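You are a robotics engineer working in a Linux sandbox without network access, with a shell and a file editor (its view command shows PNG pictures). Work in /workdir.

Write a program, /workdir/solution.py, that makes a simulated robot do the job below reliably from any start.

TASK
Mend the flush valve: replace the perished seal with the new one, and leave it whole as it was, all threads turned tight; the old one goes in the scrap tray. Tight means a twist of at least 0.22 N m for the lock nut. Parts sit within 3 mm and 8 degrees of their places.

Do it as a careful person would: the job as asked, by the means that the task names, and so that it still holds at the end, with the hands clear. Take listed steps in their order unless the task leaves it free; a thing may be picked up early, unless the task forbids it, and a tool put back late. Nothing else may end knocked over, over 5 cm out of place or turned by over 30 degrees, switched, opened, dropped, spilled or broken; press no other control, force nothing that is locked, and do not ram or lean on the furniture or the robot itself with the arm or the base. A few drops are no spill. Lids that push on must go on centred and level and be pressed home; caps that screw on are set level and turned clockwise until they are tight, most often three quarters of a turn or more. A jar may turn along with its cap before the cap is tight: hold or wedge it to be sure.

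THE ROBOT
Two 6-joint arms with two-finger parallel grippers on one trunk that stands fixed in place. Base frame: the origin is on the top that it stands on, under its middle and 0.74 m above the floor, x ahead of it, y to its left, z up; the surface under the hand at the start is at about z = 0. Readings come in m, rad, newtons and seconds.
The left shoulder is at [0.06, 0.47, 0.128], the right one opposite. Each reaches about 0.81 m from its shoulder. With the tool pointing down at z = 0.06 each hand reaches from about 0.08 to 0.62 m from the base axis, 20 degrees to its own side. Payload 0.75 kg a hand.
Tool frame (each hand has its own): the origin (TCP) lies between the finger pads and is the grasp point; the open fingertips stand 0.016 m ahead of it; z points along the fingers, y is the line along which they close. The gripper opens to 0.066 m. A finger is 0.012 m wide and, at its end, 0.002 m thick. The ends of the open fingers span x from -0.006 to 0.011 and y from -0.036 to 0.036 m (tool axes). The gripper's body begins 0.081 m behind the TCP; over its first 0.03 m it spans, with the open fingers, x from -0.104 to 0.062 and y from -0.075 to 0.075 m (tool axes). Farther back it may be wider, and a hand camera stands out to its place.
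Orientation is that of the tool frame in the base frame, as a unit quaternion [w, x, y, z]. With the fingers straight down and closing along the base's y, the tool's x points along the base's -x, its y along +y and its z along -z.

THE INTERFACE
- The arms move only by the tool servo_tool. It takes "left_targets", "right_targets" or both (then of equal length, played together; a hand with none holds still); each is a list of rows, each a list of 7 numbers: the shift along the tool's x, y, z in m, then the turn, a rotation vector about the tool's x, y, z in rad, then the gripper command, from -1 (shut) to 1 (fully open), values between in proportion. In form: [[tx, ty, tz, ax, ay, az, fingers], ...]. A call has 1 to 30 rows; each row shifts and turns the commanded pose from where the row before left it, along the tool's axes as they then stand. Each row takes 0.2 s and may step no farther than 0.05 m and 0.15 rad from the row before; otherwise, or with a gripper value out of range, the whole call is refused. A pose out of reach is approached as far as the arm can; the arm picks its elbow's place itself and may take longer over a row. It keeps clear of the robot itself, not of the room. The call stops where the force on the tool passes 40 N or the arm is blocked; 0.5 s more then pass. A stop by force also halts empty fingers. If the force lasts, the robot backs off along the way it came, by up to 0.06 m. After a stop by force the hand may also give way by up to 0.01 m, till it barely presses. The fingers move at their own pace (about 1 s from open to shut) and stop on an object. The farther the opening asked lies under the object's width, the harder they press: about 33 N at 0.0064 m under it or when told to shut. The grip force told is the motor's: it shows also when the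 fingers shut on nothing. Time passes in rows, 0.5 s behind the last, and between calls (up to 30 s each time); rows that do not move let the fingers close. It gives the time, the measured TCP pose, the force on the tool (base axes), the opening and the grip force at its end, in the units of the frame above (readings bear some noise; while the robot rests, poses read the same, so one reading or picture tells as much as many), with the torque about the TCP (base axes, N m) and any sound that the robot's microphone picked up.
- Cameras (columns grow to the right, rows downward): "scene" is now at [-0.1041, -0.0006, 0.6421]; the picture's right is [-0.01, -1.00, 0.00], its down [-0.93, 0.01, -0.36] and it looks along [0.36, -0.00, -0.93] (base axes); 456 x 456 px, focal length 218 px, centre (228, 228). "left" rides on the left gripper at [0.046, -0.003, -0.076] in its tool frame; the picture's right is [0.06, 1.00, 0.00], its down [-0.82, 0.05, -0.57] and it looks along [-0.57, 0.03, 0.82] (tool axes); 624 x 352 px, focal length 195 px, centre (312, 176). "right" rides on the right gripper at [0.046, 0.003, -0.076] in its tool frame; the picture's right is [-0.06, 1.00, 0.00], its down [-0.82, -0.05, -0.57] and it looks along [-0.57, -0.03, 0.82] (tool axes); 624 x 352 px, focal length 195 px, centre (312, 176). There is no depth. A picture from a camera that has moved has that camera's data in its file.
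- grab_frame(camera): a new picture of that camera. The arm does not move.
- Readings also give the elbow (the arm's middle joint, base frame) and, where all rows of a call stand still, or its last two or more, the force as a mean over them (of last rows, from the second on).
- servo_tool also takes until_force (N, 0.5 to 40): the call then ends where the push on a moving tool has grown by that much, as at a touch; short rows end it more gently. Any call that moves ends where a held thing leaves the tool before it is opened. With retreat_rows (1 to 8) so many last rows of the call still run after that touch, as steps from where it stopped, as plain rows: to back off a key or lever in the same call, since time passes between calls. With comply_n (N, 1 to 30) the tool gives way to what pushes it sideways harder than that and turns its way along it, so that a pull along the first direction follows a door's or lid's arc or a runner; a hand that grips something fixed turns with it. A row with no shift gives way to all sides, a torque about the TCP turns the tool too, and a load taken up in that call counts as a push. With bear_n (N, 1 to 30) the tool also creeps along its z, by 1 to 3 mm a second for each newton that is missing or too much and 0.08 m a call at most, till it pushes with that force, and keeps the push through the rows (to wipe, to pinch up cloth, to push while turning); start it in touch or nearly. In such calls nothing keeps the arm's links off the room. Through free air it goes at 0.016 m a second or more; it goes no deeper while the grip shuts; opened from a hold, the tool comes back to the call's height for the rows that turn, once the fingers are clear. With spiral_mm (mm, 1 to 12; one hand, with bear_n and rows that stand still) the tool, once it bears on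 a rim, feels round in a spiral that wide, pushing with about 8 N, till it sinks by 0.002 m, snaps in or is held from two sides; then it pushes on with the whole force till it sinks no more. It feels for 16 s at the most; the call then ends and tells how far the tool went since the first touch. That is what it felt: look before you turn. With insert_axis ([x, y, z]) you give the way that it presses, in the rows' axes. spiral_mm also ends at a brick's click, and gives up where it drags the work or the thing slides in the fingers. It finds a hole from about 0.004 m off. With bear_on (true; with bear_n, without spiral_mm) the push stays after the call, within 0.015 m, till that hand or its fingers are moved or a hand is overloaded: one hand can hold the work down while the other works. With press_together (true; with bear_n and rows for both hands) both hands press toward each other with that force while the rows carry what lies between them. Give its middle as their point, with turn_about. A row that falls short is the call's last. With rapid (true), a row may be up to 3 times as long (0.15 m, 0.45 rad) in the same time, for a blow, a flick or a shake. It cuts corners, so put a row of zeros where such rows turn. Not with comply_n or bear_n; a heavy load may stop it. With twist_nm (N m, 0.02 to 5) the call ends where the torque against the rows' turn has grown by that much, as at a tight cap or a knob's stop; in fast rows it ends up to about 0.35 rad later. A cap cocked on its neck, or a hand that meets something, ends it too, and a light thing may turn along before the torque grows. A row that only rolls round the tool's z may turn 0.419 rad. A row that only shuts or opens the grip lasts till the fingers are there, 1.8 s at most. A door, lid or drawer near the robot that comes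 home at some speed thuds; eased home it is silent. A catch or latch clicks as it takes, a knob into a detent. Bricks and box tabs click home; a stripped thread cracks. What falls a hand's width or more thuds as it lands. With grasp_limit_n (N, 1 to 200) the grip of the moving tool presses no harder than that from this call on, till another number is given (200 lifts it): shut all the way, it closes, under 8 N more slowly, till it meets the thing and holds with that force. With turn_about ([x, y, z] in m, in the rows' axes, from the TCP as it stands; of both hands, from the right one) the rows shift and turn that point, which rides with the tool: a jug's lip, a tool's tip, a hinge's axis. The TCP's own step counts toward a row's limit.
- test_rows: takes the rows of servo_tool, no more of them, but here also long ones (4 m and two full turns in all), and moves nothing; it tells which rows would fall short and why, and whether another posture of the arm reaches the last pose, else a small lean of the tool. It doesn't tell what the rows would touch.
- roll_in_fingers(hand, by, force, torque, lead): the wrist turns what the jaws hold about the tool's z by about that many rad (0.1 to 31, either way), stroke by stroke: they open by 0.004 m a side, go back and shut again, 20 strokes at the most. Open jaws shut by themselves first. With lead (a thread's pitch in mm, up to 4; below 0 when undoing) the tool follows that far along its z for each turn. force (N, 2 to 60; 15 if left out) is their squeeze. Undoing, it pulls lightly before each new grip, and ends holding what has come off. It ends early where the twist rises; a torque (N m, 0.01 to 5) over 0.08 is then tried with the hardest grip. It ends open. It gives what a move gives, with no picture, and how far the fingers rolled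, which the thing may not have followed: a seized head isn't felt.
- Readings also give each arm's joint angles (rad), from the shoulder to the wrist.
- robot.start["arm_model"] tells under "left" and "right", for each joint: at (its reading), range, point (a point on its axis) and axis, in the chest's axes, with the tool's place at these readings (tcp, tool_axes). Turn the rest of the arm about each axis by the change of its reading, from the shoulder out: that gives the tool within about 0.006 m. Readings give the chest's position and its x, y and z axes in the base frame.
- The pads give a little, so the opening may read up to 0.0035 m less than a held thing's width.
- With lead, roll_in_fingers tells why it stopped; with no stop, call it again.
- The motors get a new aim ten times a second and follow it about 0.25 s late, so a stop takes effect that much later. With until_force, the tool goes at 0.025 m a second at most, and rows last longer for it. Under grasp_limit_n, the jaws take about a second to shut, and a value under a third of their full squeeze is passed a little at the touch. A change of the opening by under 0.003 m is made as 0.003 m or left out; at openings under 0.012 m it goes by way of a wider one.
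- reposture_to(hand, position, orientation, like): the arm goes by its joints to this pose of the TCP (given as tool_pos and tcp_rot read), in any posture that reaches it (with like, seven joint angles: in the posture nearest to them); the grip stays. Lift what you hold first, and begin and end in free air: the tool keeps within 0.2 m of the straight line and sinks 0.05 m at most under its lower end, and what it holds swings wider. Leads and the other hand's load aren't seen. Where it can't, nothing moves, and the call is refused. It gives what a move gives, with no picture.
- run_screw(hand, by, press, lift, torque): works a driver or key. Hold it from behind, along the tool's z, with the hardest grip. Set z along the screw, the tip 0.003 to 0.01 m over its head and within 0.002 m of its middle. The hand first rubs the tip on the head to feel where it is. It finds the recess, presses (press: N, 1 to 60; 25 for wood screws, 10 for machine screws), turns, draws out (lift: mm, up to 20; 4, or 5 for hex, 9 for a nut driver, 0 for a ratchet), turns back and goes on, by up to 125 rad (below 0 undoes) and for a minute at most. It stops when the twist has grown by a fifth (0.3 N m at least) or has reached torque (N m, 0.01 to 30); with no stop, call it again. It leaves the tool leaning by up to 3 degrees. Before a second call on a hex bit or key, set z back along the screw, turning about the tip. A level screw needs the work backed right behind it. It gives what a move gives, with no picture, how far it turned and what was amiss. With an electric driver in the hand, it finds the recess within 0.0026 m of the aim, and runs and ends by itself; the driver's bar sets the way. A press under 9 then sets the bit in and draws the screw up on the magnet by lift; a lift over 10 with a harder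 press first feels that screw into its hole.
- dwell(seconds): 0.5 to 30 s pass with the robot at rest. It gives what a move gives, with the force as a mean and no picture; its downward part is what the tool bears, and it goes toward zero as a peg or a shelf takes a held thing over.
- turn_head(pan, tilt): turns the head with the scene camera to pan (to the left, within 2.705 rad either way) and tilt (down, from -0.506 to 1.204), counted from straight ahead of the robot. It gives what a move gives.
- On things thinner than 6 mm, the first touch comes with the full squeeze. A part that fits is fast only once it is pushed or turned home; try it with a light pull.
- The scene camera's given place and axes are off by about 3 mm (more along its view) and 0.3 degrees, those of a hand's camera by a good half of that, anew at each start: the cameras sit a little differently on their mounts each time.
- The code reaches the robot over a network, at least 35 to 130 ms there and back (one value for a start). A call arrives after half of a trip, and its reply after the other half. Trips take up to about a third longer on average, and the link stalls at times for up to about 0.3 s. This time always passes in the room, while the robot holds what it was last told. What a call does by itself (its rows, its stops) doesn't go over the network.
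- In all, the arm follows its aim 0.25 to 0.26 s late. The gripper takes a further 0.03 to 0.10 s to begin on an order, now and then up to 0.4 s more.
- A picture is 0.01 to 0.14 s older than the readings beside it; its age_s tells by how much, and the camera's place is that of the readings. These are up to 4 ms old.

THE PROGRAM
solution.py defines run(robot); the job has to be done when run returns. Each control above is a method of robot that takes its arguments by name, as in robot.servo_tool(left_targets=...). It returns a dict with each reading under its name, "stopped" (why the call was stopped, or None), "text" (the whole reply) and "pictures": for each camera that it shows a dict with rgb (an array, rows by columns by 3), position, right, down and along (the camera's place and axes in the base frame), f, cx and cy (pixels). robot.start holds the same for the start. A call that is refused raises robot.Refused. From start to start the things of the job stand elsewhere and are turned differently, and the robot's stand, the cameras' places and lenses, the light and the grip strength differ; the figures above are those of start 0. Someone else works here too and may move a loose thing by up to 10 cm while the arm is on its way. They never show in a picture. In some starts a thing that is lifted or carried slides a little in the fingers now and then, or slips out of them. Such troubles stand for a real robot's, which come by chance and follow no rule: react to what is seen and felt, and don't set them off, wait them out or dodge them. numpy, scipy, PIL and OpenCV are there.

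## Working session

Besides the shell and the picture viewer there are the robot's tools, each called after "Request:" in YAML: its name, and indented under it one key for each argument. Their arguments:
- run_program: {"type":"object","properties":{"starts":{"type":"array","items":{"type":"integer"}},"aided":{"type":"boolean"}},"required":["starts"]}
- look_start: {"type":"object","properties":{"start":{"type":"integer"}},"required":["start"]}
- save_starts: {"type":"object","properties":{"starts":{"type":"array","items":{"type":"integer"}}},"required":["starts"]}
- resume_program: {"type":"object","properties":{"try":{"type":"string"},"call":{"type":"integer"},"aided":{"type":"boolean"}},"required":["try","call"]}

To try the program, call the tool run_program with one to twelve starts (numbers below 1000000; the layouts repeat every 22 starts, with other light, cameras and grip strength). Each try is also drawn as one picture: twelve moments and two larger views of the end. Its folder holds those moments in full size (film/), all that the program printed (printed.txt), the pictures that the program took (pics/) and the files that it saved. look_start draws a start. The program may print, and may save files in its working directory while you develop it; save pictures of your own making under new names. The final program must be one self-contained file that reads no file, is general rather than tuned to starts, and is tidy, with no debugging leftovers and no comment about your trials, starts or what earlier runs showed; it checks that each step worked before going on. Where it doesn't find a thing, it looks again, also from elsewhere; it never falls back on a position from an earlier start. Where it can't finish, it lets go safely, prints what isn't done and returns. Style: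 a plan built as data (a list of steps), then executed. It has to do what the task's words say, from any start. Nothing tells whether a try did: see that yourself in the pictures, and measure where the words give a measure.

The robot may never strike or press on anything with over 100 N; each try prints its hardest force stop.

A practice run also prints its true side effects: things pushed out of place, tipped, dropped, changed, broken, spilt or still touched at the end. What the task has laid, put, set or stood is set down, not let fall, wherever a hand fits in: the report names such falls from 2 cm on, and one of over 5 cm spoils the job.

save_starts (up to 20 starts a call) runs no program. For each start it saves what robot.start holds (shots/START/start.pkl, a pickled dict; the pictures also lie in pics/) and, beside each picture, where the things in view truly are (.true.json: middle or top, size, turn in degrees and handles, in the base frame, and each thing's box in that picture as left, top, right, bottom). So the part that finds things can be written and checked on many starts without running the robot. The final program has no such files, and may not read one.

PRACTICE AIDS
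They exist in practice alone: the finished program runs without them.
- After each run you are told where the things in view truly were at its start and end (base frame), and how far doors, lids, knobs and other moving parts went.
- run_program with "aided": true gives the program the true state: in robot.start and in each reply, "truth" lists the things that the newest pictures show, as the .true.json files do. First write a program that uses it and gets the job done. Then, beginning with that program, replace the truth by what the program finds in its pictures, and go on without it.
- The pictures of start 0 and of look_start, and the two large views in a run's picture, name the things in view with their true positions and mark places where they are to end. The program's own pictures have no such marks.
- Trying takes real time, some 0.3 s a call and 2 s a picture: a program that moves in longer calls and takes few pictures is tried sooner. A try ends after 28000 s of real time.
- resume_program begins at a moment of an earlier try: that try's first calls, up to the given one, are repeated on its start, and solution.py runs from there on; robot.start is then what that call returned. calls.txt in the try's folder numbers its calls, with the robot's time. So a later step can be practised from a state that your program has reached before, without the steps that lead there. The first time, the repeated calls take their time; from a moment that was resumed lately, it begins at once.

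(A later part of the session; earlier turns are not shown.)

```bash
cd /workdir && ls && wc -l src/* && cat /tmp/ts.txt | tail -45
```

```text
alltruth.txt
dev
pics
runs
shots
solution.py
src
start0
  117 src/a_head.py
   61 src/b_shapes.py
   46 src/b_sizes.py
  188 src/c_fit.py
   69 src/d_find.py
   43 src/e_belief.py
  343 src/f_arm.py
  184 src/g_bench.py
  613 src/h_job.py
  101 src/z_dev.py
 1765 total
0 | stand e[ 0.8 -0.6] ov0.97 sh0.80 dy-0 other 0.84 0.68 | new seal e[-0.2  0.8] ov1.00 sh0.98 z24 | tray e[-3.8  1.4] ov1.00 sh1.00 dy-0 other 0.62 0.44
1 | stand e[-4.5  2.3] ov0.98 sh0.82 dy-0 other 0.85 0.70 | new seal e[-4.   4.1] ov1.00 sh0.99 z24 | tray e[-5.4  4.6] ov1.00 sh1.00 dy0 other 0.73 0.52
2 | stand e[ 0.3 -7.8] ov0.97 sh0.84 dy-0 other 0.86 0.71 | new seal e[-0.6 -5.9] ov1.00 sh0.99 z24 | tray e[-0.9 -8. ] ov0.99 sh0.98 dy-0 other 0.45 0.43
3 | stand e[ 2.6 -2.4] ov0.98 sh0.78 dy-0 other 0.87 0.68 | new seal e[-1.2 -1.2] ov1.00 sh0.93 z24 | tray e[-2.8 -1. ] ov1.00 sh0.99 dy1 other 0.43 0.28
4 | stand e[ 2.5 -0. ] ov0.98 sh0.84 dy-0 other 0.85 0.71 | new seal e[1.4 0.8] ov1.00 sh0.98 z24 | tray e[1.4 1.1] ov1.00 sh1.00 dy0 other 0.57 0.35
5 | stand e[ 6.7 -5.9] ov0.99 sh0.87 dy0 other 0.87 0.74 | new seal e[ 3.5 -5.2] ov1.00 sh1.00 z24 | tray e[ 1.9 -5.4] ov1.00 sh1.00 dy1 other 0.63 0.47
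6 | stand e[ 1.6 -0.8] ov0.99 sh0.89 dy0 other 0.89 0.75 | new seal e[-0.4  0.9] ov1.00 sh1.00 z24 | tray e[-2.7  1. ] ov1.00 sh1.00 dy0 other 0.50 0.31
7 | stand e[-2.  -2.8] ov0.96 sh0.79 dy-0 other 0.84 0.67 | new seal e[-4.  -0.7] ov1.00 sh0.91 z24 | tray e[-6.8 -0.8] ov1.00 sh0.99 dy0 other 0.66 0.46
8 | stand e[-2. -3.] ov0.97 sh0.74 dy0 other 0.85 0.64 | new seal e[-2.9 -1.4] ov1.00 sh0.93 z24 | tray e[-6.2 -0.4] ov1.00 sh0.99 dy0 other 0.56 0.42
9 | stand e[-2.7  0.6] ov0.98 sh0.78 dy0 other 0.88 0.68 | new seal e[-3.3  1.7] ov1.00 sh0.96 z24 | tray e[-6.7  2.2] ov1.00 sh1.00 dy1 other 0.73 0.50
10 | stand e[6.7 1.8] ov0.99 sh0.79 dy0 other 0.90 0.71 | new seal e[-1.1  4.3] ov1.00 sh0.92 z24 | tray e[-1.9  2. ] ov1.00 sh0.99 dy-0 other 0.45 0.43
11 | stand e[ 5.9 -4.3] ov0.98 sh0.87 dy0 other 0.88 0.74 | new seal e[ 0.5 -2.3] ov1.00 sh0.96 z24 | tray e[-1.7 -5.4] ov1.00 sh1.00 dy1 other 0.69 0.50
12 | stand e[4.3 0.4] ov0.98 sh0.69 dy0 other 0.88 0.62 | new seal e[-1.3  0.7] ov0.99 sh0.86 z24 | tray e[-3.8 -4.3] ov1.00 sh0.97 dy1 other 0.41 0.24
13 | stand e[ 2.  -3.1] ov0.98 sh0.78 dy0 other 0.87 0.68 | new seal e[-0.8 -1.4] ov1.00 sh0.90 z24 | tray e[-3.9 -2.2] ov1.00 sh0.99 dy0 other 0.53 0.46
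14 | stand e[ 2.  -2.4] ov0.97 sh0.82 dy-0 other 0.84 0.70 | new seal e[-1.2 -0.8] ov1.00 sh0.98 z24 | tray e[-3.1 -3. ] ov1.00 sh0.99 dy1 other 0.85 0.54
15 | stand e[2.8 0.8] ov0.96 sh0.79 dy0 other 0.85 0.68 | new seal e[2.4 2.1] ov1.00 sh0.92 z24 | tray e[-0.3  3.1] ov1.00 sh0.99 dy0 other 0.70 0.48
16 | stand e[ 2.4 -2.6] ov0.96 sh0.77 dy0 other 0.85 0.66 | new seal e[-1.8 -0.6] ov1.00 sh0.91 z24 | tray e[-3.6 -3.2] ov1.00 sh0.99 dy0 other 0.77 0.47
17 | stand e[ 2.  -1.5] ov0.98 sh0.80 dy0 other 0.87 0.71 | new seal e[0.3 0.7] ov1.00 sh0.95 z24 | tray e[-2.6  0.8] ov1.00 sh0.99 dy-0 other 0.88 0.53
18 | stand e[ 4.3 -3.3] ov0.99 sh0.86 dy-0 other 0.85 0.72 | new seal e[ 6.1 -2.4] ov1.00 sh0.99 z24 | tray e[2.  1.4] ov1.00 sh1.00 dy0 other 0.66 0.49
19 | stand e[ 6.8 -0.9] ov0.99 sh0.84 dy-0 other 0.88 0.73 | new seal e[4.1 0.4] ov1.00 sh0.95 z24 | tray e[ 1.6 -0.4] ov1.00 sh1.00 dy-1 other 0.81 0.54
20 | stand e[ 4.7 -2.1] ov0.98 sh0.80 dy0 other 0.86 0.71 | new seal e[ 1.8 -0.3] ov1.00 sh0.98 z24 | tray e[-2.9 -4.8] ov1.00 sh0.98 dy2 other 0.43 0.25
21 | stand e[ 3.8 -2.5] ov0.98 sh0.82 dy-0 other 0.87 0.72 | new seal e[ 4.5 -0.5] ov1.00 sh0.98 z24 | tray e[1.3 1.3] ov1.00 sh0.99 dy0 other 0.65 0.45
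22 | stand e[-1. -2.] ov0.95 sh0.76 dy0 other 0.83 0.65 | new seal e[-2.1 -0.3] ov1.00 sh0.98 z24 | tray e[-5.3  0.8] ov1.00 sh1.00 dy-0 other 0.65 0.48
23 | stand e[5.9 1.9] ov0.98 sh0.83 dy0 other 0.87 0.71 | new seal e[2.5 3.3] ov1.00 sh0.97 z24 | tray e[0.8 3.1] ov1.00 sh1.00 dy0 other 0.80 0.54
24 | stand e[-0.4  2.2] ov0.95 sh0.76 dy0 other 0.83 0.66 | new seal e[-1.1  4.4] ov1.00 sh0.86 z24 | tray e[-4.7  3.1] ov0.99 sh0.98 dy1 other 0.76 0.50
25 | stand e[-4.2  0.4] ov0.98 sh0.86 dy-0 other 0.87 0.74 | new seal e[-5.9  0.2] ov1.00 sh0.99 z24 | tray e[-6.8  1.5] ov0.99 sh0.99 dy0 other 0.71 0.49
26 | stand e[-3.1 -2.9] ov0.97 sh0.73 dy0 other 0.86 0.63 | new seal e[-3.9 -2.9] ov1.00 sh0.88 z24 | tray e[-5.8 -3.6] ov0.99 sh0.96 dy-1 other 0.51 0.44
27 | stand e[ 6.2 -5.4] ov0.99 sh0.75 dy-0 other 0.87 0.65 | new seal e[ 4.7 -3.6] ov1.00 sh0.90 z24 | tray e[ 1.2 -6.6] ov1.00 sh0.98 dy1 other 0.51 0.26
28 | stand e[-1.1  1.4] ov0.97 sh0.76 dy1 other 0.85 0.65 | new seal e[-4.2  2.5] ov1.00 sh0.87 z24 | tray e[-7.2  1.5] ov1.00 sh0.98 dy1 other 0.73 0.48
29 | stand e[-2.2  2.3] ov0.98 sh0.87 dy0 other 0.85 0.73 | new seal e[-1.6  4.1] ov1.00 sh1.00 z24 | tray e[-5.5  6.7] ov1.00 sh1.00 dy1 other 0.72 0.49
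30 | stand e[ 2.4 -5.7] ov0.97 sh0.79 dy-0 other 0.84 0.67 | new seal e[ 3.5 -4.6] ov1.00 sh1.00 z24 | tray e[-0.3 -3.8] ov1.00 sh1.00 dy-0 other 0.55 0.47
31 | stand e[2.7 2.4] ov0.98 sh0.81 dy-0 other 0.85 0.67 | new seal e[2.7 3.2] ov1.00 sh0.95 z24 | tray e[-0.1  3.6] ov1.00 sh1.00 dy0 other 0.67 0.49
32 | stand e[ 3.3 -1.2] ov0.99 sh0.84 dy-0 other 0.89 0.74 | new seal e[0.5 0.3] ov1.00 sh0.95 z24 | tray e[-1.3  1. ] ov1.00 sh1.00 dy-0 other 0.47 0.42
33 | stand e[2.1 1.2] ov0.98 sh0.74 dy-0 other 0.87 0.64 | new seal e[1.7 3.3] ov1.00 sh0.83 z24 | tray e[-0.6  2.7] ov1.00 sh0.99 dy0 other 0.62 0.45
34 | stand e[ 7.3 -1.3] ov0.99 sh0.80 dy-0 other 0.90 0.72 | new seal e[ 1.  -0.1] ov1.00 sh0.96 z24 | tray e[-0.2 -1.8] ov1.00 sh1.00 dy1 other 0.72 0.49
35 | stand e[-1.2 -3.7] ov0.99 sh0.86 dy0 other 0.88 0.76 | new seal e[-5.1 -1.1] ov1.00 sh0.99 z24 | tray e[-8.1 -2.3] ov1.00 sh1.00 dy0 other 0.77 0.48
36 | stand e[ 0.7 -5.1] ov0.98 sh0.81 dy-0 other 0.88 0.70 | new seal e[ 6.3 -2.9] ov1.00 sh0.93 z-0 | tray e[-2.2 -3.8] ov1.00 sh1.00 dy0 other 0.67 0.47
37 | stand e[7.3 0.4] ov0.96 sh0.77 dy-0 other 0.82 0.64 | new seal e[5.4 2.3] ov1.00 sh0.92 z24 | tray e[2.8 1.3] ov1.00 sh0.99 dy1 other 0.51 0.46
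38 | stand e[ 6.3 -1.6] ov0.98 sh0.80 dy0 other 0.85 0.66 | new seal e[2.9 0.1] ov1.00 sh0.96 z24 | tray e[ 0.7 -1.5] ov1.00 sh0.99 dy0 other 0.45 0.38
39 | stand e[1.9 2. ] ov0.98 sh0.84 dy0 other 0.88 0.73 | new seal e[-2.   3.6] ov1.00 sh0.99 z24 | tray e[-3.5  2.7] ov1.00 sh0.99 dy-0 other 0.63 0.48
```

```bash
cd /workdir && cat src/a_head.py src/b_shapes.py src/b_sizes.py
```

```text
"""Mends a flush valve: strips it down, swaps the seal, builds it up again and tightens the nut.

Everything is located by fitting the outlines of the known parts to the camera pictures. The
same fits teach a Kalman filter how far each arm truly is from its joint readings.
"""
from collections import namedtuple
from contextlib import suppress
from itertools import product

import cv2
import numpy as np
from scipy.linalg import block_diag
from scipy.ndimage import gaussian_filter1d
from scipy.spatial.transform import Rotation

cv2.setNumThreads(1)
MM = 1e-3
DEG = np.pi / 180
UP = np.array([0.0, 0.0, 1.0])


# ---------------------------------------------------------------- geometry

def turn(vector):
    return cv2.Rodrigues(np.asarray(vector, float))[0]


def turn_of(matrix):
    return Rotation.from_matrix(matrix).as_rotvec()


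def norm(vector):
    return float(np.linalg.norm(vector))


def flat(point):
    return np.array([point[0], point[1], 0.0])


def bearing(vector):
    return float(np.arctan2(vector[1], vector[0]))


def wrap(angle):
    return (angle + np.pi) % (2 * np.pi) - np.pi


def toward(heading):
    return np.array([np.cos(heading), np.sin(heading), 0.0])


def squared_up(matrix):
    u, _, vt = np.linalg.svd(np.array(matrix, float))
    return u @ vt


def cross_matrix(v):
    return np.array([[0, -v[2], v[1]], [v[2], 0, -v[0]], [-v[1], v[0], 0]])


def lever(arm):
    """Carries a small (shift, turn) about one point over to the point that lies `arm` from it."""
    return np.block([[np.eye(3), -cross_matrix(arm)], [np.zeros((3, 3)), np.eye(3)]])


def carried(cov, arm):
    return lever(arm) @ cov @ lever(arm).T


def spread(shift, rise, tilt, spin):
    """Covariance of a pose from its sideways, upward, tilting and spinning deviations."""
    return np.diag(np.array([shift, shift, rise, tilt, tilt, spin]) ** 2) + 1e-12 * np.eye(6)


class Pose:
    """A place p with axes R."""

    def __init__(self, p=(0, 0, 0), R=None):
        self.p = np.array(p, float)
        self.R = np.eye(3) if R is None else np.array(R, float)

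    def __matmul__(self, other):
        return Pose(self.p + self.R @ other.p, self.R @ other.R)

    def __add__(self, shift):
        return Pose(self.p + shift, self.R)

    def inverse(self):
        return Pose(-self.R.T @ self.p, self.R.T)

    def carry(self, points):
        return points @ self.R.T + self.p

    def nudged(self, delta):
        return Pose(self.p + delta[:3], turn(delta[3:]) @ self.R)

    def minus(self, other):
        return np.r_[self.p - other.p, turn_of(self.R @ other.R.T)]

    def lean(self):
        return float(np.arccos(np.clip(self.R[2, 2], -1, 1)))

    def tipping(self):
        """The shortest turn that takes the vertical to the z axis."""
        return turn(self.lean() * toward(bearing(self.R[:, 2]) + np.pi / 2))

    def yaw(self):
        return bearing(self.R[:, 0])


def upright(place, yaw=0.0):
    return Pose(place, turn(yaw * UP))


def hand_axes(heading, tilt=0.0):
    """Fingers down, the camera side facing away from `heading`; a tilt leans that side upward."""
    return turn([0, 0, heading]) @ turn([0, tilt, 0]) @ np.diag([-1.0, 1.0, -1.0])


# ---------------------------------------------------------------- the things of the job

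class Shape:
    """An outline in mm above a thing's foot: drums (r, low, high), rims (r, height), lines and studs."""

    def __init__(self, drums=(), rims=(), lines=(), studs=(), play=0.0, pace=4.0):
        self.drums = np.array(drums, float).reshape(-1, 3) * MM
        self.rims = np.array(rims, float).reshape(-1, 2) * MM
        self.lines = np.array(lines, float).reshape(-1, 2, 3) * MM
        self.studs = np.array(studs, float).reshape(-1, 4) * MM
        self.play, self.pace = play * MM, pace * MM

    def edges(self, eye):
        """The outline from `eye`, as a list of (points, tangents)."""
        found = [stroke(a, b, self.pace) for a, b in self.lines] + [arc(r, z) for r, z in self.rims]
        found += [(arc(r, z)[0] + (x, y, 0), arc(r, z)[1]) for x, y, r, z in self.studs]
        facing, distance = bearing(eye), norm(eye[:2])
        for r, low, high in self.drums:
            half = np.arccos(r / max(distance, r))
            near, far = (facing - half, facing + half), (facing + half, facing + 2 * np.pi - half)
            found.append(arc(r, high, *(far if eye[2] > high else near)))
            found.append(arc(r, low, *(far if eye[2] < low else near)))
            for side in near if half else ():
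                found.append(stroke(r * toward(side) + low * UP, r * toward(side) + high * UP, self.pace))
        return found

    def hulls(self):
        """For each drum, points whose convex hull it is."""
        return [np.vstack([arc(r, low)[0], arc(r, high)[0]]) for r, low, high in self.drums]

    def rested(self, place, axes):
        """The pose with these axes that touches the level of `place` and has its middle above it."""
        points = np.vstack(self.hulls()) @ axes.T
        return Pose(place - flat(axes[:, 2] * self.drums[-1, 2] / 2) - points[:, 2].min() * UP, axes)


class Screen(Shape):
    """Drums that hide what lies behind them and have no outline of their own."""

    def edges(self, eye):
        return []


def arc(r, z, first=0.0, last=2 * np.pi):
    count = int((last - first) * (4 + 250 * r))
    a = first + (last - first) * (np.arange(count) + 0.5) / max(count, 1)
    return np.c_[r * np.cos(a), r * np.sin(a), z + 0 * a], np.c_[-np.sin(a), np.cos(a), 0 * a]


def stroke(a, b, pace):
    along = np.linspace(0, 1, int(norm(b - a) / pace) + 2)[1:-1, None]
    return a + along * (b - a), np.tile((b - a) / norm(b - a), (len(along), 1))


def rectangle(x, y, z, cut):
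    return ([[(s * x, cut - y, z), (s * x, y - cut, z)] for s in (-1, 1)]
            + [[(cut - x, s * y, z), (x - cut, s * y, z)] for s in (-1, 1)])


SHAPES = {
    'stand': Shape([(40, 13.8, 31.5), (6, 56, 166.2), (3.8, 168, 187)], [(3.15, 188)], rectangle(60.1, 74.4, 13.2, 5),
                   [(x, y, 3.3, 15.6) for x in (-40.4, 40.4) for y in (-50.6, 50.6)]),
    'tray': Shape(lines=rectangle(65, 50, 27.5, 14)),
    'old seal': Shape([(28.8, 0.5, 4)], [(6.4, 4.6)], play=0.5),
    'new seal': Shape([(28.8, 0.5, 4)], [(6.4, 4.6)], play=0.5),
    'tube': Shape([(27.4, 0, 2.5), (13.7, 1, 98.8)], [(6.8, 99.8)], play=0.5),
    'cage': Shape([(35.9, 1.5, 47.3), (24, 44, 79)], [(14.5, 79.8)], play=0.6),
    'float': Shape([(28, 1.9, 22.1)], [(14.55, 22.2)], play=0.8),
    'head': Shape([(23, 0, 18.9)], [(4.5, 19), (14.7, 0)], play=0.7),
    'nut': Shape([(16.1, 0.9, 13.4)], [(4.6, 14)], play=0.1),
}

# Hue and its tolerance in degrees, range of saturation, range of brightness beside the table's.
# Where the saturation may be zero, nearly white pixels count whatever their hue.
COLOURS = {
    'table': (110, 42, 0.06, 0.31, 0.25, 1.5),
    'stand': (212, 30, 0.06, 0.80, 0.30, 1.25),
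    'tray': (52, 14, 0.28, 1.00, 0.90, 9.0),
    'old seal': (42, 30, 0.10, 0.58, 0.20, 0.85),
    'new seal': (9, 14, 0.40, 1.00, 0.60, 9.0),
    'tube': (40, 35, 0.00, 0.36, 0.55, 9.0),
    'cage': (0, 75, 0.00, 0.24, 0.60, 9.0),
    'float': (210, 18, 0.33, 1.00, 0.50, 9.0),
    'head': (130, 18, 0.25, 1.00, 0.45, 9.0),
    'nut': (0, 180, 0.00, 0.14, 0.10, 0.85),
}

# The width under the fingers and the height; how far above the foot the TCP takes it from above, and
# the fingertips take it at a slant; the height of the foot when the part is home, and the heights of
# the foot where its bore can catch on the way there.
Part = namedtuple('Part', 'width height grip waist seat gates')
PARTS = {
    'old seal': Part(0.058, 0.0045, 0.0150, 0.0022, 0.0563, (0.188, 0.167)),
    'new seal': Part(0.058, 0.0045, 0.0150, 0.0022, 0.0563, (0.188, 0.167)),
    'tube': Part(0.027, 0.100, 0.089, 0.080, 0.0608, (0.188,)),
    'cage': Part(0.048, 0.080, 0.083, 0.068, 0.034, (0.114,)),
    'float': Part(0.056, 0.024, 0.021, 0.012, 0.114, (0.161,)),
    'head': Part(0.046, 0.020, 0.020, 0.010, 0.153, (0.188,)),
    'nut': Part(0.032, 0.014, 0.0195, 0.007, 0.173, (0.188,)),
}
ROD_TOP = 0.188
PITCH = 0.00125
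PEG_SHOULDER = 0.0243
PLATE_TOP = 0.015
TRAY_FLOOR = 0.003
```

```bash
cd /workdir && cat src/c_fit.py src/d_find.py src/e_belief.py
```

```text
# ---------------------------------------------------------------- fitting outlines to a picture

class View:
    """A picture, the pose of its camera and the pixels that something nearer covers."""

    def __init__(self, picture, camera):
        rgb = balanced(picture['rgb'].astype(np.float32) / 255)
        self.lab = cv2.GaussianBlur(cv2.cvtColor(np.minimum(0.62 * rgb, 1), cv2.COLOR_RGB2Lab), (0, 0), 0.6)
        self.hsv = cv2.cvtColor(rgb, cv2.COLOR_RGB2HSV)
        self.f = picture['f']
        self.centre = np.array([picture['cx'], picture['cy']]) - 0.5
        self.camera = camera
        self.covered = np.zeros(rgb.shape[:2], bool)

    def depth(self, points):
        return (points - self.camera.p) @ self.camera.R[:, 2]

    def pixels(self, points):
        c = (points - self.camera.p) @ self.camera.R
        return c[..., :2] / np.maximum(c[..., 2:], 1e-3) * self.f + self.centre

    def silhouette(self, pose, hulls, margin=0):
        """The pixels within the convex hull of any of these sets of points."""
        mask = np.zeros(self.covered.shape, np.uint8)
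        for points in hulls:
            hull = cv2.convexHull(np.clip(self.pixels(pose.carry(points)), -5000, 5000).round().astype(np.int32))
            cv2.fillConvexPoly(mask, hull, 1)
            cv2.polylines(mask, [hull], True, 1, max(2 * margin, 1))
        return mask > 0

    def cover(self, pose, hulls, margin=3):
        """Marks a thing as hiding what lies behind it."""
        self.covered |= self.silhouette(pose, hulls, margin)

    def shows(self, points):
        uv = self.pixels(points)
        height, width = self.covered.shape
        inside = (self.depth(points) > 0.02) & (uv > 3).all(-1) & (uv < (width - 4, height - 4)).all(-1)
        u, v = uv[inside].round().astype(int).T
        inside[inside] = ~self.covered[v, u]
        return inside

    def sample(self, uv):
        uv = uv.astype(np.float32)
        return cv2.remap(self.lab, uv[..., 0], uv[..., 1], cv2.INTER_CUBIC, borderMode=cv2.BORDER_REPLICATE)


def balanced(rgb):
    """A picture with its exposure and colour cast set by the green of the table, whose brightness becomes 1."""
    hue, saturation, value = cv2.split(cv2.cvtColor(rgb, cv2.COLOR_RGB2HSV))
    table = (abs(hue - 118) < 45) & (abs(saturation - 0.2) < 0.1) & (value > 0.4 * np.percentile(value, 85))
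    scale = (0.87, 1.0, 0.835) / np.median(rgb[table], axis=0) if table.sum() > 500 else 1.6
    return (rgb * scale).astype(np.float32)


def camera_pose(picture):
    return Pose(picture['position'], squared_up([picture['right'], picture['down'], picture['along']]).T)


def behind(points, eye, drums, skin=0.0007):
    """Which points lie within or behind one of these drums, which share the z axis."""
    ray = eye - points
    rise = np.where(abs(ray[:, 2]) < 1e-9, 1e-9, ray[:, 2])
    nearest = -(points[:, :2] * ray[:, :2]).sum(1) / np.maximum((ray[:, :2] ** 2).sum(1), 1e-12)
    hidden = np.zeros(len(points), bool)
    for r, low, high in drums:
        a, b = (low - points[:, 2]) / rise, (high - skin - points[:, 2]) / rise
        first, last = np.maximum(np.minimum(a, b), 0), np.minimum(np.maximum(a, b), 1)
        closest = points[:, :2] + np.clip(nearest, first, last)[:, None] * ray[:, :2]
        hidden |= (first < last) & (np.linalg.norm(closest, axis=1) < r - skin)
    return hidden


class Outline:
    """The edge points that a view should show of a stack of (shape, height), and how they move."""

    def __init__(self, view, stack, pose):
        eye = pose.R.T @ (view.camera.p - pose.p)
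        edges = [(points + z * UP, tangents, k) for k, (shape, z) in enumerate(stack)
                 for points, tangents in shape.edges(eye - z * UP)]
        local, tangents = (np.vstack([edge[i] for edge in edges]) for i in (0, 1))
        edge_of = np.repeat(np.arange(len(edges)), [len(edge[0]) for edge in edges])
        drums = np.vstack([shape.drums + (0, z, z) for shape, z in stack])
        points = pose.carry(local)
        keep = view.shows(points) & ~behind(local, eye, drums)
        points, tangents = points[keep], tangents[keep] @ pose.R.T
        self.view, self.count, self.edge = view, len(points), edge_of[keep]
        self.piece = np.array([edge[2] for edge in edges])[self.edge]
        self.uv = view.pixels(points)
        along = view.pixels(points + 1e-4 * tangents) - self.uv
        self.along = along / (np.linalg.norm(along, axis=1, keepdims=True) + 1e-12)
        self.normal = self.along[:, ::-1] * (1, -1)
        slant = -(self.normal * (self.uv - view.centre)).sum(1) / view.f
        pull = np.c_[self.normal, slant] @ view.camera.R.T * (view.f / view.depth(points))[:, None]
        self.slope = np.c_[pull, np.cross(points - pose.p, pull)]

    def contrast(self, reach):
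        """The colour gradient across each point, every half pixel out to `reach`."""
        offsets = np.arange(-reach - 1, reach + 1.01, 0.5)
        line = self.uv[:, None] + offsets[:, None] * self.normal[:, None]
        profile = sum(self.view.sample(line + k * self.along[:, None]) for k in (-1, 0, 1)) / 3
        return offsets[1:-1], np.linalg.norm(profile[:, 2:] - profile[:, :-2], axis=2)

    def candidates(self, reach):
        """Offset and strength of the three strongest edges across each point."""
        offsets, g = self.contrast(reach)
        left, middle, right = g[:, :-2], g[:, 1:-1], g[:, 2:]
        strength = np.where((middle >= left) & (middle > right) & (middle > 2.5), middle, 0)
        places = offsets[1:-1] + 0.25 * (left - right) / np.minimum(left - 2 * middle + right, -1e-6)
        best = np.argsort(-strength, axis=1)[:, :3]
        return np.take_along_axis(places, best, 1), np.take_along_axis(strength, best, 1)


def rough_fit(view, stack, pose, prior):
    """A cross-entropy search, within the prior, for the pose that puts most points on edges."""
    outline = Outline(view, stack, pose)
    if outline.count < 12:
        return pose
    play = np.sqrt(((outline.slope @ prior) * outline.slope).sum(1))
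    reach = int(np.clip(3 * np.percentile(play, 90), 4, 36))
    offsets, g = outline.contrast(reach)
    g = np.minimum(g, 12)
    weight = np.linalg.inv(prior)
    random = np.random.default_rng(0)
    mean, cov = np.zeros(6), prior
    for blur in (4, 3, 3, 2, 2, 1.5, 1):
        smooth = gaussian_filter1d(g, blur, axis=1)
        tries = random.multivariate_normal(mean, cov, 900, check_valid='ignore')
        index = np.clip(((tries @ outline.slope.T - offsets[0]) * 2).round().astype(int), 0, len(offsets) - 1)
        score = smooth[np.arange(outline.count), index].mean(1) - 0.03 * ((tries @ weight) * tries).sum(1)
        elite = tries[np.argsort(-score)[:45]]
        mean, cov = elite.mean(0), np.cov(elite.T) * 1.3
    return pose.nudged(mean)


class Fit:
    """The pose of a stack in a view, given a guess and its covariance.

    Beside the pose it solves for each loose part's play and for a small bias of each edge, so
    that `cov` is honest. `overall` is the share that was found of the outline's `count` points,
    and `sharpness` the same with faint edges counting less.
    """

    def __init__(self, view, stack, guess, prior, seed=None):
        start = (guess, prior) if seed is None else (guess.nudged(seed), prior / 6)
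        self.pose, self.cov = rough_fit(view, stack, *start), prior
        for gate in (3.0, 2.0, 1.5):
            outline = Outline(view, stack, self.pose)
            if outline.count < 20:
                self.overall = self.sharpness = self.count = 0
                break
            self.improve(outline, stack, guess, prior, gate)
        self.delta = self.pose.minus(guess)
        self.surprise = float(self.delta @ np.linalg.solve(prior, self.delta))

    def improve(self, outline, stack, guess, prior, gate):
        columns, deviations = [outline.slope], []
        for k, (shape, _) in enumerate(stack):
            columns.append(outline.slope[:, :2] * (outline.piece == k)[:, None])
            deviations += [shape.play * (k > 0) + 1e-6] * 2
        edges = np.unique(outline.edge)
        slope = np.hstack(columns + [outline.edge[:, None] == edges])
        stiffness = block_diag(np.linalg.inv(prior), np.diag(1 / np.r_[deviations, np.full(len(edges), 0.3)] ** 2))
        spent = np.r_[self.pose.minus(guess), np.zeros(len(stiffness) - 6)]
        places, strengths = outline.candidates(gate + 2)
        rows, step = np.arange(outline.count), np.zeros(len(stiffness))
        for _ in range(6):
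            misses = places - (slope @ step)[:, None]
            pick = np.argmax(np.sqrt(strengths) * np.exp(-2 * np.minimum(abs(misses) / gate, 5) ** 2), 1)
            miss, strength = misses[rows, pick], strengths[rows, pick]
            weight = np.minimum(strength / 10, 1) * np.maximum(1 - (miss / gate) ** 2, 0) ** 2 / 0.5 ** 2
            cov = np.linalg.inv(slope.T @ (slope * weight[:, None]) + stiffness)
            step = step + cov @ (slope.T @ (weight * miss) - stiffness @ (spent + step))
        found = (abs(miss) < 1) & (strength > 0)
        self.pose, self.cov, self.overall = self.pose.nudged(step[:6]), cov[:6, :6], found.mean()
        self.shifts = step[6:6 + 2 * len(stack)].reshape(-1, 2)
        self.sharpness = (found * np.minimum(strength / 20, 1)).mean()
        self.count = outline.count
        self.debug = (outline, miss + (slope @ step) - outline.slope @ step[:6], strength, found, step)


def wide_fit(view, stack, guess, prior):
    """The best of the fits from starting points all over a wide prior."""
    seeds = np.random.default_rng(0).multivariate_normal(np.zeros(6), 1.5 * prior, 24, check_valid='ignore')
    return max((Fit(view, stack, guess, prior, seed) for seed in (None, *seeds)),
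               key=lambda fit: fit.sharpness - 0.003 * fit.surprise)


# ---------------------------------------------------------------- finding things by their colour

CELL = 0.004
CELLS = np.stack(np.broadcast_arrays(*np.mgrid[-0.05:0.62:CELL, -0.70:0.70:CELL], 0.0), -1)
SHOULDERS = {'right': np.array([0.06, -0.47, 0.0]), 'left': np.array([0.06, 0.47, 0.0])}
MAST = (-0.015, 0.0, 0.05, 1.0)


def distances(place):
    """How far each cell of the table is from this place."""
    return np.linalg.norm(CELLS - flat(place), axis=2)


def coloured(view, name):
    """The pixels that have this thing's colour."""
    hue, saturation, value = cv2.split(view.hsv)
    middle, tolerance, pale, deep, dark, bright = COLOURS[name]
    tinted = (abs((hue - middle + 180) % 360 - 180) <= tolerance) | (pale == 0) & (saturation < 0.09)
    return tinted & (saturation >= pale) & (saturation <= deep) & (value >= dark) & (value <= bright) & ~view.covered


def tinted(view, name, pose):
    """Whether the picture has a part's colour where it would show the part at this pose."""
    shape = SHAPES[name]
    points = pose.carry(arc((shape.drums[-1, 0] + shape.rims[0, 0]) / 2, PARTS[name].waist)[0])
    u, v = view.pixels(points[view.shows(points)]).round().astype(int).T
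    return len(u) > 0 and coloured(view, name)[v, u].mean() > 0.3


def likeness(view, name, pose):
    """The overlap, from 0 to 1, of a part's silhouette at this pose and the patch of its colour there."""
    inside, seen = view.silhouette(pose, SHAPES[name].hulls()), coloured(view, name)
    near = cv2.distanceTransform((~inside).astype(np.uint8), cv2.DIST_L2, 3) < 0.3 * np.sqrt(inside.sum())
    return (seen & inside).sum() / max((seen & near | inside & ~view.covered).sum(), 30)


def chart(view, names, height):
    """For each cell of the table, whether the view shows the colour of one of these things at that height over it."""
    points = CELLS + height * UP
    uv = view.pixels(points).astype(np.float32)
    mask = np.any([coloured(view, name) for name in names], axis=0)
    seen = cv2.remap(mask.astype(np.float32), uv[..., 0], uv[..., 1], cv2.INTER_LINEAR)
    return seen * (view.depth(points) > 0.02)


def patches(view, name, radius, height, area):
    """The likeliest places in an area of the table of a patch of this thing's colour and size."""
    reach = int(1.6 * radius / CELL) + 1
    distance = np.hypot(*np.mgrid[-reach:reach + 1, -reach:reach + 1]) * CELL
    disc, ring = distance <= radius, (distance > 1.15 * radius) & (distance <= 1.6 * radius)
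    grounds = ['table', 'tray', 'stand'] if name in PARTS else ['table']
    score, table = (cv2.filter2D(chart(view, names, height), -1, kernel, borderType=cv2.BORDER_CONSTANT)
                    for names, kernel in (([name], disc / disc.sum() - 0.7 * ring / ring.sum()),
                                          (grounds, ring / ring.sum())))
    robot = (distances(MAST) < 0.06) | (np.minimum(*map(distances, SHOULDERS.values())) < 0.115)
    score[(table < 0.1) | robot | ~area] = 0
    places = []
    while score.max() > 0.2 and len(places) < 6:
        places.append(CELLS[np.unravel_index(score.argmax(), score.shape)])
        score[distances(places[-1]) < 1.6 * radius] = 0
    return places


def elbow_room(view):
    """For each cell, how far it is from anything that isn't bare table."""
    bare = cv2.medianBlur((chart(view, ['table'], 0.0) > 0.4).astype(np.uint8), 3)
    return cv2.distanceTransform(bare, cv2.DIST_L2, 5) * CELL


# ---------------------------------------------------------------- what is believed

class Belief:
    """One Kalman filter over named blocks of six small errors: those of the arms and of the things."""

    def __init__(self):
        self.blocks, self.mean, self.cov = {}, np.zeros(0), np.zeros((0, 0))

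    def __getitem__(self, name):
        return self.mean[self.blocks[name]]

    def reset(self, name, cov, mean=0.0):
        if name not in self.blocks:
            self.blocks[name] = slice(len(self.mean), len(self.mean) + 6)
            self.mean, self.cov = np.pad(self.mean, (0, 6)), np.pad(self.cov, (0, 6))
        self.loosen(name, cov, keep=0.0)
        self.mean[self.blocks[name]] = mean

    def loosen(self, name, cov, keep=1.0):
        block = self.blocks[name]
        self.mean[block] *= keep
        self.cov[block] *= keep
        self.cov[:, block] *= keep
        self.cov[block, block] += cov

    def stacked(self, slopes):
        matrix = np.zeros((6, len(self.mean)))
        for name, slope in slopes.items():
            matrix[:, self.blocks[name]] = slope
        return matrix

    def doubt(self, slopes):
        """The covariance of a pose that depends on the blocks with these slopes."""
        matrix = self.stacked(slopes)
        return matrix @ self.cov @ matrix.T

    def learn(self, slopes, prior, fit):
        gain = self.cov @ self.stacked(slopes).T @ np.linalg.inv(prior)
        self.mean += gain @ fit.delta
        self.cov += gain @ (fit.cov - prior) @ gain.T
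        self.cov = (self.cov + self.cov.T) / 2
```

```bash
cd /workdir && cat src/f_arm.py
```

```text
# ---------------------------------------------------------------- the arms

JOINTS = [0, 1, 3, 4, 5, 6]
DEAD_BAND = np.array([5.5, 9.0, 8.5, 2.0, 3.5, 5.0]) / 1000
OPEN = 0.066

# One finger in mm, from its inner face: the edges that the hand's camera sees, and its hull.
FINGER_EDGES = np.array([
    [(8.37, 3.11, 13.81), (17.41, 22.13, -30.51)], [(9.08, 0.15, 15.73), (2.1, 0.01, 15.52)],
    [(-2.17, 0.22, 13.55), (-24.49, 6.31, -47.93)], [(12.27, 8.26, -45.89), (19.29, 9.42, -53.59)],
    [(16.62, 9.1, -55.04), (2.11, 8.53, -55.34)], [(6.8, 4.07, -25.52), (8.1, 8.52, -41.64)]])
FINGER_HULL = np.array([(9, 0, 16), (8, 3, 15), (-3, 0, 15), (-25, 6, -48), (8, 4, -25), (18, 23, -30),
                        (20, 9, -54), (22, 45, -45), (-25, 45, -60)])
FINGERTIP = np.array([(10, 0, 15.5), (0.5, 0, 15.5), (-2.5, 0, 13.5)])

# Balls (x, y, z, radius) in mm that enclose a finger and the rest of the hand.
FINGER_BALLS = np.array([(4, 2, 9, 7), (1, 6, -8, 11), (-2, 12, -30, 18), (0, 22, -58, 26)])
HAND_BALLS = np.array([(-80, 0, -125, 29), (-40, 0, -110, 29), (0, -48, -105, 27), (0, 0, -108, 27),
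                       (0, 48, -105, 27), (44, 0, -95, 19), (0, 0, -155, 40)])


class Trouble(Exception):
    """An attempt went wrong."""


def both_fingers(points, width):
    """Points of one finger, in mm, set out on both fingers at this opening."""
    right = np.array(points, float)
    right[..., 1] += width / 2 / MM
    left = right.copy()
    left[..., 1] *= -1
    return np.concatenate([right, left])


def headroom(tool):
    """How far the hand's body is above the table."""
    return (tool.carry(HAND_BALLS[:, :3] * MM)[:, 2] - HAND_BALLS[:, 3] * MM).min()


class Chain:
    """The kinematics of one arm."""

    def __init__(self, start, hand):
        model, chest = start['arm_model'][hand], np.array(start['chest position'])
        self.at, self.range, points, axes = (np.array(model[key])[JOINTS] for key in ('at', 'range', 'point', 'axis'))
        self.points, self.axes = points + chest, axes / np.linalg.norm(axes, axis=1, keepdims=True)
        self.tool = Pose(model['tcp'] + chest, squared_up(model['tool_axes']).T)
        self.roll_sense = np.sign(self.axes[5] @ self.tool.R[:, 2])

    def forward(self, q):
        """The tool's pose, its Jacobian and a point on each joint."""
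        link, axes, points = Pose(), np.zeros((6, 3)), np.zeros((6, 3))
        for j, (axis, point) in enumerate(zip(self.axes, self.points)):
            axes[j], points[j] = link.R @ axis, link.carry(point)
            swing = turn(axis * (q[j] - self.at[j]))
            link = link @ Pose(point - swing @ point, swing)
        tool = link @ self.tool
        return tool, np.vstack([np.cross(axes, tool.p - points).T, axes.T]), points

    def inverse(self, pose, q):
        for _ in range(30):
            tool, jacobian, _ = self.forward(q)
            miss = pose.minus(tool)
            if norm(miss) < 2e-5:
                return q
            step = np.linalg.solve(jacobian.T @ jacobian + 1e-5 * np.eye(6), jacobian.T @ miss)
            q = q + step * min(1, 0.3 / abs(step).max())
        raise Trouble('a pose is out of reach')

    def radial(self, point):
        return bearing(point - self.points[0])

    def posture(self, pose):
        """The joint angles for a pose, with the elbow up and the wrist bent down."""
        q = np.array([self.axes[0, 2] * self.radial(pose.p), 0.3, 1.4, 0, 1.4, 0])
        q[5] = self.roll_sense * bearing(self.forward(q)[0].R.T @ pose.R[:, 0])
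        q = self.inverse(pose, q)
        q[5] = wrap(q[5])
        if (q < self.range[:, 0] + 0.08).any() or (q > self.range[:, 1] - 0.08).any() or q[2] < 0.3 or q[4] < 0.35:
            raise Trouble('a pose is awkward for the arm')
        return q

    def loads(self, q):
        """Roughly, the torque of the arm's weight on each joint."""
        tool, jacobian, points = self.forward(q)
        weights = [(1, (points[1] + points[2]) / 2, 9.8), (2, (points[2] + points[4]) / 2, 9.8),
                   (5, (points[4] + tool.p) / 2 - 0.01 * tool.R[:, 0], 8.8)]
        return sum((jacobian[3:].T * np.cross(centre - points, -weight * UP)).sum(1) * (np.arange(6) <= last)
                   for last, centre, weight in weights)


class Arm:
    """An arm whose poses are the true ones as far as they are known, and the camera on its hand.

    The joints stick, so each one is aimed past its goal by half of its dead band; `middle` is how
    far the aim lies from a joint when it rests in the middle of that band.
    """

    LOCAL = spread(0.0006, 0.0006, 0.003, 0.003)
    JITTER = spread(0.00015, 0.0002, 0.0015, 0.0015)

    def __init__(self, robot, hand, belief):
        self.robot, self.hand, self.belief = robot, hand, belief
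        self.chain, self.opening = Chain(robot.start, hand), OPEN
        self.read(robot.start)
        self.start_afresh()
        self.held = self.span = self.tilt = self.hold = self.usual_hold = self.first_hold = None
        belief.reset((hand, 'offset'), np.diag([14, 8, 12, 35, 16, 45]) ** 2 / 1e6, [0, 0, 0.01, 0, 0, 0])
        belief.reset((hand, 'flex'), np.diag([1, 1, 2, 6, 4, 2]) ** 2 / 1e6, [0, 0, -0.002, 0, 0.008, 0])
        belief.reset((hand, 'local'), self.LOCAL)
        self.find_mount()

    def start_afresh(self):
        """Counts further rows from where the arm rests, for when its aim isn't known."""
        self.aim, self.command = self.q, self.chain.forward(self.q)[0]
        self.middle, self.fresh = np.zeros(6), True

    def read(self, reply):
        self.q = np.array(reply[self.hand + '_joint angles'])[JOINTS]
        self.force, self.torque = (np.array(reply[self.hand + key]) for key in ('_contact_force', '_ft_torque'))
        self.width, self.squeeze = reply[self.hand + '_grip_width'], reply[self.hand + '_grip_force']

    def twist(self):
        """The torque against a clockwise roll, friction of the wrist included."""
        return -self.torque @ self.chain.forward(self.q)[0].R[:, 2]

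    def find_mount(self):
        """Finds where the camera sits on the hand from the fingers' outline in its first picture."""
        start = self.robot.start
        picture, quaternion = start['pictures'][self.hand], start[self.hand + '_tcp_rot']
        tool = Pose(start[self.hand + '_tool_pos'], Rotation.from_quat(np.roll(quaternion, -1)).as_matrix())
        told = tool.inverse() @ camera_pose(picture)
        fingers = Shape(lines=both_fingers(FINGER_EDGES, self.width), pace=1.5)
        prior = spread(0.002, 0.002, 0.003, 0.003)
        fit = Fit(View(picture, told), [(fingers, 0)], Pose(), carried(prior, -told.p))
        self.camera_seat = fit.pose.inverse() @ told if fit.overall > 0.6 else told
        self.belief.reset((self.hand, 'mount'), spread(0.0004, 0.0007, 0.002, 0.002) if fit.overall > 0.6 else prior)

    # ---- where the hand truly is

    def error(self, q):
        return self.belief[self.hand, 'offset'] + self.belief[self.hand, 'flex'] * self.chain.loads(q)

    def tool(self):
        return self.chain.forward(self.q + self.error(self.q))[0].nudged(self.belief[self.hand, 'local'])

    def mount(self):
        return self.camera_seat.nudged(self.belief[self.hand, 'mount'])

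    def camera(self):
        return self.tool() @ self.mount()

    def grip(self):
        """The held thing's pose in the tool frame."""
        return self.mount() @ self.hold

    def load(self):
        """The held thing's pose."""
        return self.camera() @ self.hold

    def joints(self, pose, near):
        """The readings at which the tool truly has this pose."""
        error = self.error(near)
        true = self.chain.inverse(pose.nudged(-self.belief[self.hand, 'local']), near + error)
        return true - self.error(true - error)

    def slopes(self, point):
        """How this arm's errors displace a thing that its camera sees at `point`."""
        tool, jacobian, _ = self.chain.forward(self.q + self.error(self.q))
        back = -lever(point - tool.p)
        return {(self.hand, 'offset'): back @ jacobian, (self.hand, 'flex'): back @ jacobian * self.chain.loads(self.q),
                (self.hand, 'local'): back,
                (self.hand, 'mount'): -lever(point - self.camera().p) @ block_diag(tool.R, tool.R)}

    def balls(self, q, width):
        """Balls (x, y, z, radius) that enclose the forearm, the hand and what it holds."""
        tool, _, points = self.chain.forward(q)
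        hand = np.vstack([HAND_BALLS, both_fingers(FINGER_BALLS, width)]) * MM
        if self.held:
            rim = arc(SHAPES[self.held].drums[0, 0] - 0.006, 0.006)[0][::6]
            hand = np.vstack([hand, np.c_[self.grip().carry(rim), np.full(len(rim), 0.007)]])
        forearm = np.c_[np.linspace(points[2], points[4], 7), np.full(7, 0.036)]
        return np.vstack([forearm, np.c_[tool.carry(hand[:, :3]), hand[:, 3]]])

    # ---- moving

    def send(self, rows, **options):
        """Plays rows of (shift, turn, opening). Returns why they were stopped, if they were."""
        before = self.q
        rows = [[*map(float, row[:6]), float(np.clip(row[6] / (OPEN / 2) - 1, -1, 1))] for row in rows]
        for first in range(0, len(rows), 30):
            try:
                reply = self.robot.servo_tool(**{self.hand + '_targets': rows[first:first + 30]}, **options)
            except self.robot.Refused as refusal:
                self.start_afresh()
                raise Trouble('a move was refused (%s)' % refusal) from refusal
            self.read(reply)
            if reply['stopped']:
                break
        keep = np.exp(-norm((self.q - before)[:5]) / 0.8)
        self.belief.loosen((self.hand, 'local'), (1 - keep ** 2) * self.LOCAL, keep)
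        if reply['stopped'] or 'out of reach' in reply['text'] or abs(self.aim - self.middle - self.q)[:5].max() > 0.08:
            self.start_afresh()
        if self.held and (self.width < self.span - 0.005 or 'left the tool' in reply['text']):
            name, self.held = self.held, None
            raise Trouble('the %s slipped out of the fingers' % name)
        return reply['stopped']

    def follow(self, goals, touching=False, **options):
        """Moves the joints through these angles, against their friction."""
        rows, at, way, aim = [], self.q, np.zeros(6), self.q + self.middle
        for goal in goals:
            moves = abs(goal - at) > 0.0012
            way, at = np.where(moves, np.sign(goal - at), way), np.where(moves, goal, at)
            aim = np.where(way != 0, goal + self.middle + way * DEAD_BAND, aim)
            start, step = self.command, self.chain.forward(aim)[0].minus(self.command)
            count = int(max(norm(step[:3]) / 0.048, norm(step[3:]) / 0.147)) + 1
            for k in range(1, count + 1):
                pose = start.nudged(step * k / count)
                row = self.command.inverse() @ pose
                rows.append([*row.p, *turn_of(row.R), self.opening])
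                self.command = pose
        before, self.aim = self.q, aim
        stopped = self.send(rows, **options)
        was, now, wanted = (self.chain.forward(q)[0].p[2] for q in (before, self.q, goals[-1]))
        arrived = abs(now - wanted) < 0.1 * abs(was - wanted)
        unloaded = self.fresh and abs(now - was) > 0.015 and abs(self.force[2]) < 6.5
        if not stopped and (not touching or arrived or unloaded):
            self.learn_middle(self.q - before, way)
        return stopped

    def learn_middle(self, travel, way):
        lag = self.aim - self.q
        trust = 0.9 if self.fresh else min(0.4 + 3 * norm(travel), 0.9)
        moved = (abs(travel) > 0.0015) & (way != 0)
        self.middle = self.middle + trust * moved * (lag - way * DEAD_BAND - self.middle)
        self.middle = np.clip(self.middle, lag - DEAD_BAND - 0.003, lag + DEAD_BAND + 0.003)
        self.fresh = self.fresh and not moved[1:3].all()

    def move(self, *poses, pace=0.03, touching=False, **options):
        """Takes the tool in straight lines through these poses, by `pace` in each row at most."""
        goals, here, q = [], self.tool(), self.q
        for pose in poses:
            way = pose.minus(here)
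            count = int(max(norm(way[:3]) / pace, norm(way[3:]) / 0.13)) + 1
            for k in range(1, count + 1):
                q = self.joints(here.nudged(way * k / count), q)
                goals.append(q)
            here = pose
        return self.follow(goals, touching, **options)

    def settle(self, goal, tip=(0, 0, 0), within=0.0006):
        """Corrects until the point `tip` of the tool lies where the goal has it; the wrist does the fine work."""
        for count in range(6):
            tool = self.tool()
            point = tool.carry(np.array(tip))
            miss = goal.carry(np.array(tip)) - point
            level = abs(miss[2]) < 0.0018 and norm(goal.minus(tool)[3:5]) < 0.016
            if level and norm(miss[:2]) < within + 0.00015 * count:
                return
            if level and norm(miss[:2]) < 0.0018:
                wrist = (lever(point - tool.p) @ self.chain.forward(self.q)[1])[:2, 3:5]
                step = np.linalg.solve(wrist.T @ wrist + 1e-3 * np.eye(2), wrist.T @ miss[:2])
                self.follow([self.q + np.r_[0, 0, 0, step, 0]])
            else:
                self.move(goal)

    def press(self, depth):
        """Aims this far below where the tool rests, which pushes with about 2 N for each mm."""
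        return self.move(self.tool() + -depth * UP, touching=True)

    def relax(self):
        self.follow([self.q])

    def roll_angle(self):
        return self.chain.roll_sense * self.q[5]

    def roll(self, angle, pace=0.41, **options):
        """Turns the hand about the tool's z; above zero is clockwise, seen from the wrist."""
        count = int(abs(angle) / pace) + 1
        self.aim = self.aim + np.r_[np.zeros(5), self.chain.roll_sense * angle]
        self.command = self.command @ Pose(R=turn(angle * UP))
        return self.send([[0, 0, 0, 0, 0, angle / count, self.opening]] * count, **options)

    def set_opening(self, opening):
        self.opening = min(opening, OPEN)
        self.send([[0, 0, 0, 0, 0, 0, self.opening]])

    def take(self, name, pose, tilt=0.0, hardest=False):
        """Shuts the fingers on a part that lies at this pose, the hand being tilted so far from its axis."""
        width = PARTS[name].width
        self.set_opening(0.0 if hardest else width - 0.010)
        if self.squeeze < 10 or not -0.0055 < self.width - width < 0.003:
            self.set_opening(width + 0.016)
            raise Trouble('the fingers missed the %s' % name)
        grip = self.tool().inverse() @ pose
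        grip.p[1] -= grip.carry(PARTS[name].waist * UP)[1]
        self.held, self.span, self.tilt = name, self.width, tilt
        self.hold = self.usual_hold = self.first_hold = self.mount().inverse() @ grip

    def askew(self):
        """Whether the held part has slid or swung in the fingers by more than can be made up for."""
        change = self.first_hold.inverse() @ self.hold
        return norm(change.p) > 0.008 or change.lean() > 8 * DEG

    def let_go(self):
        name, self.held = self.held, None
        if name:
            self.set_opening(PARTS[name].width + 0.014)

    # ---- looking

    def look(self, screens=()):
        """A view from the hand with the fingers and their load marked; the load's pose is measured anew."""
        view = View(self.robot.grab_frame(camera=self.hand)['pictures'][self.hand], self.camera())
        view.cover(self.tool(), np.split(both_fingers(FINGER_HULL, self.width) * MM, 2), margin=2)
        if self.held:
            self.measure_load(view, [(SHAPES[self.held], 0), *screens])
            view.cover(self.load(), SHAPES[self.held].hulls())
        return view

    def measure_load(self, view, stack):
        """Fits the held part where it usually is, or else where it may have slid or swung to."""
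        tool, usual = self.tool(), view.camera @ self.usual_hold

        def slack(*deviations):
            axes = block_diag(tool.R, tool.R)
            return carried(axes @ np.diag(deviations) ** 2 @ axes.T, usual.p - tool.p)

        fit = Fit(view, stack, usual, slack(0.0015, 0.0006, 0.0015, 0.006, 0.025, 0.006))
        if fit.overall < 0.8 or fit.surprise > 8:
            loose = slack(0.0045, 0.0018, 0.0045, 0.012, 0.04, 0.012)
            slid = max((Fit(view, stack, usual + drop * UP, loose) for drop in np.arange(-0.024, 0.007, 0.006)),
                       key=lambda each: each.sharpness)
            swung = wide_fit(view, stack, usual, slack(0.003, 0.001, 0.003, 0.01, 0.25, 0.01))
            rival = swung if swung.overall > slid.overall + 0.12 else slid
            if rival.overall > max(0.75, fit.overall - 0.03):
                fit, self.usual_hold = rival, view.camera.inverse() @ rival.pose
        self.debug = fit
        if fit.overall > 0.7:
            self.hold = view.camera.inverse() @ fit.pose
```

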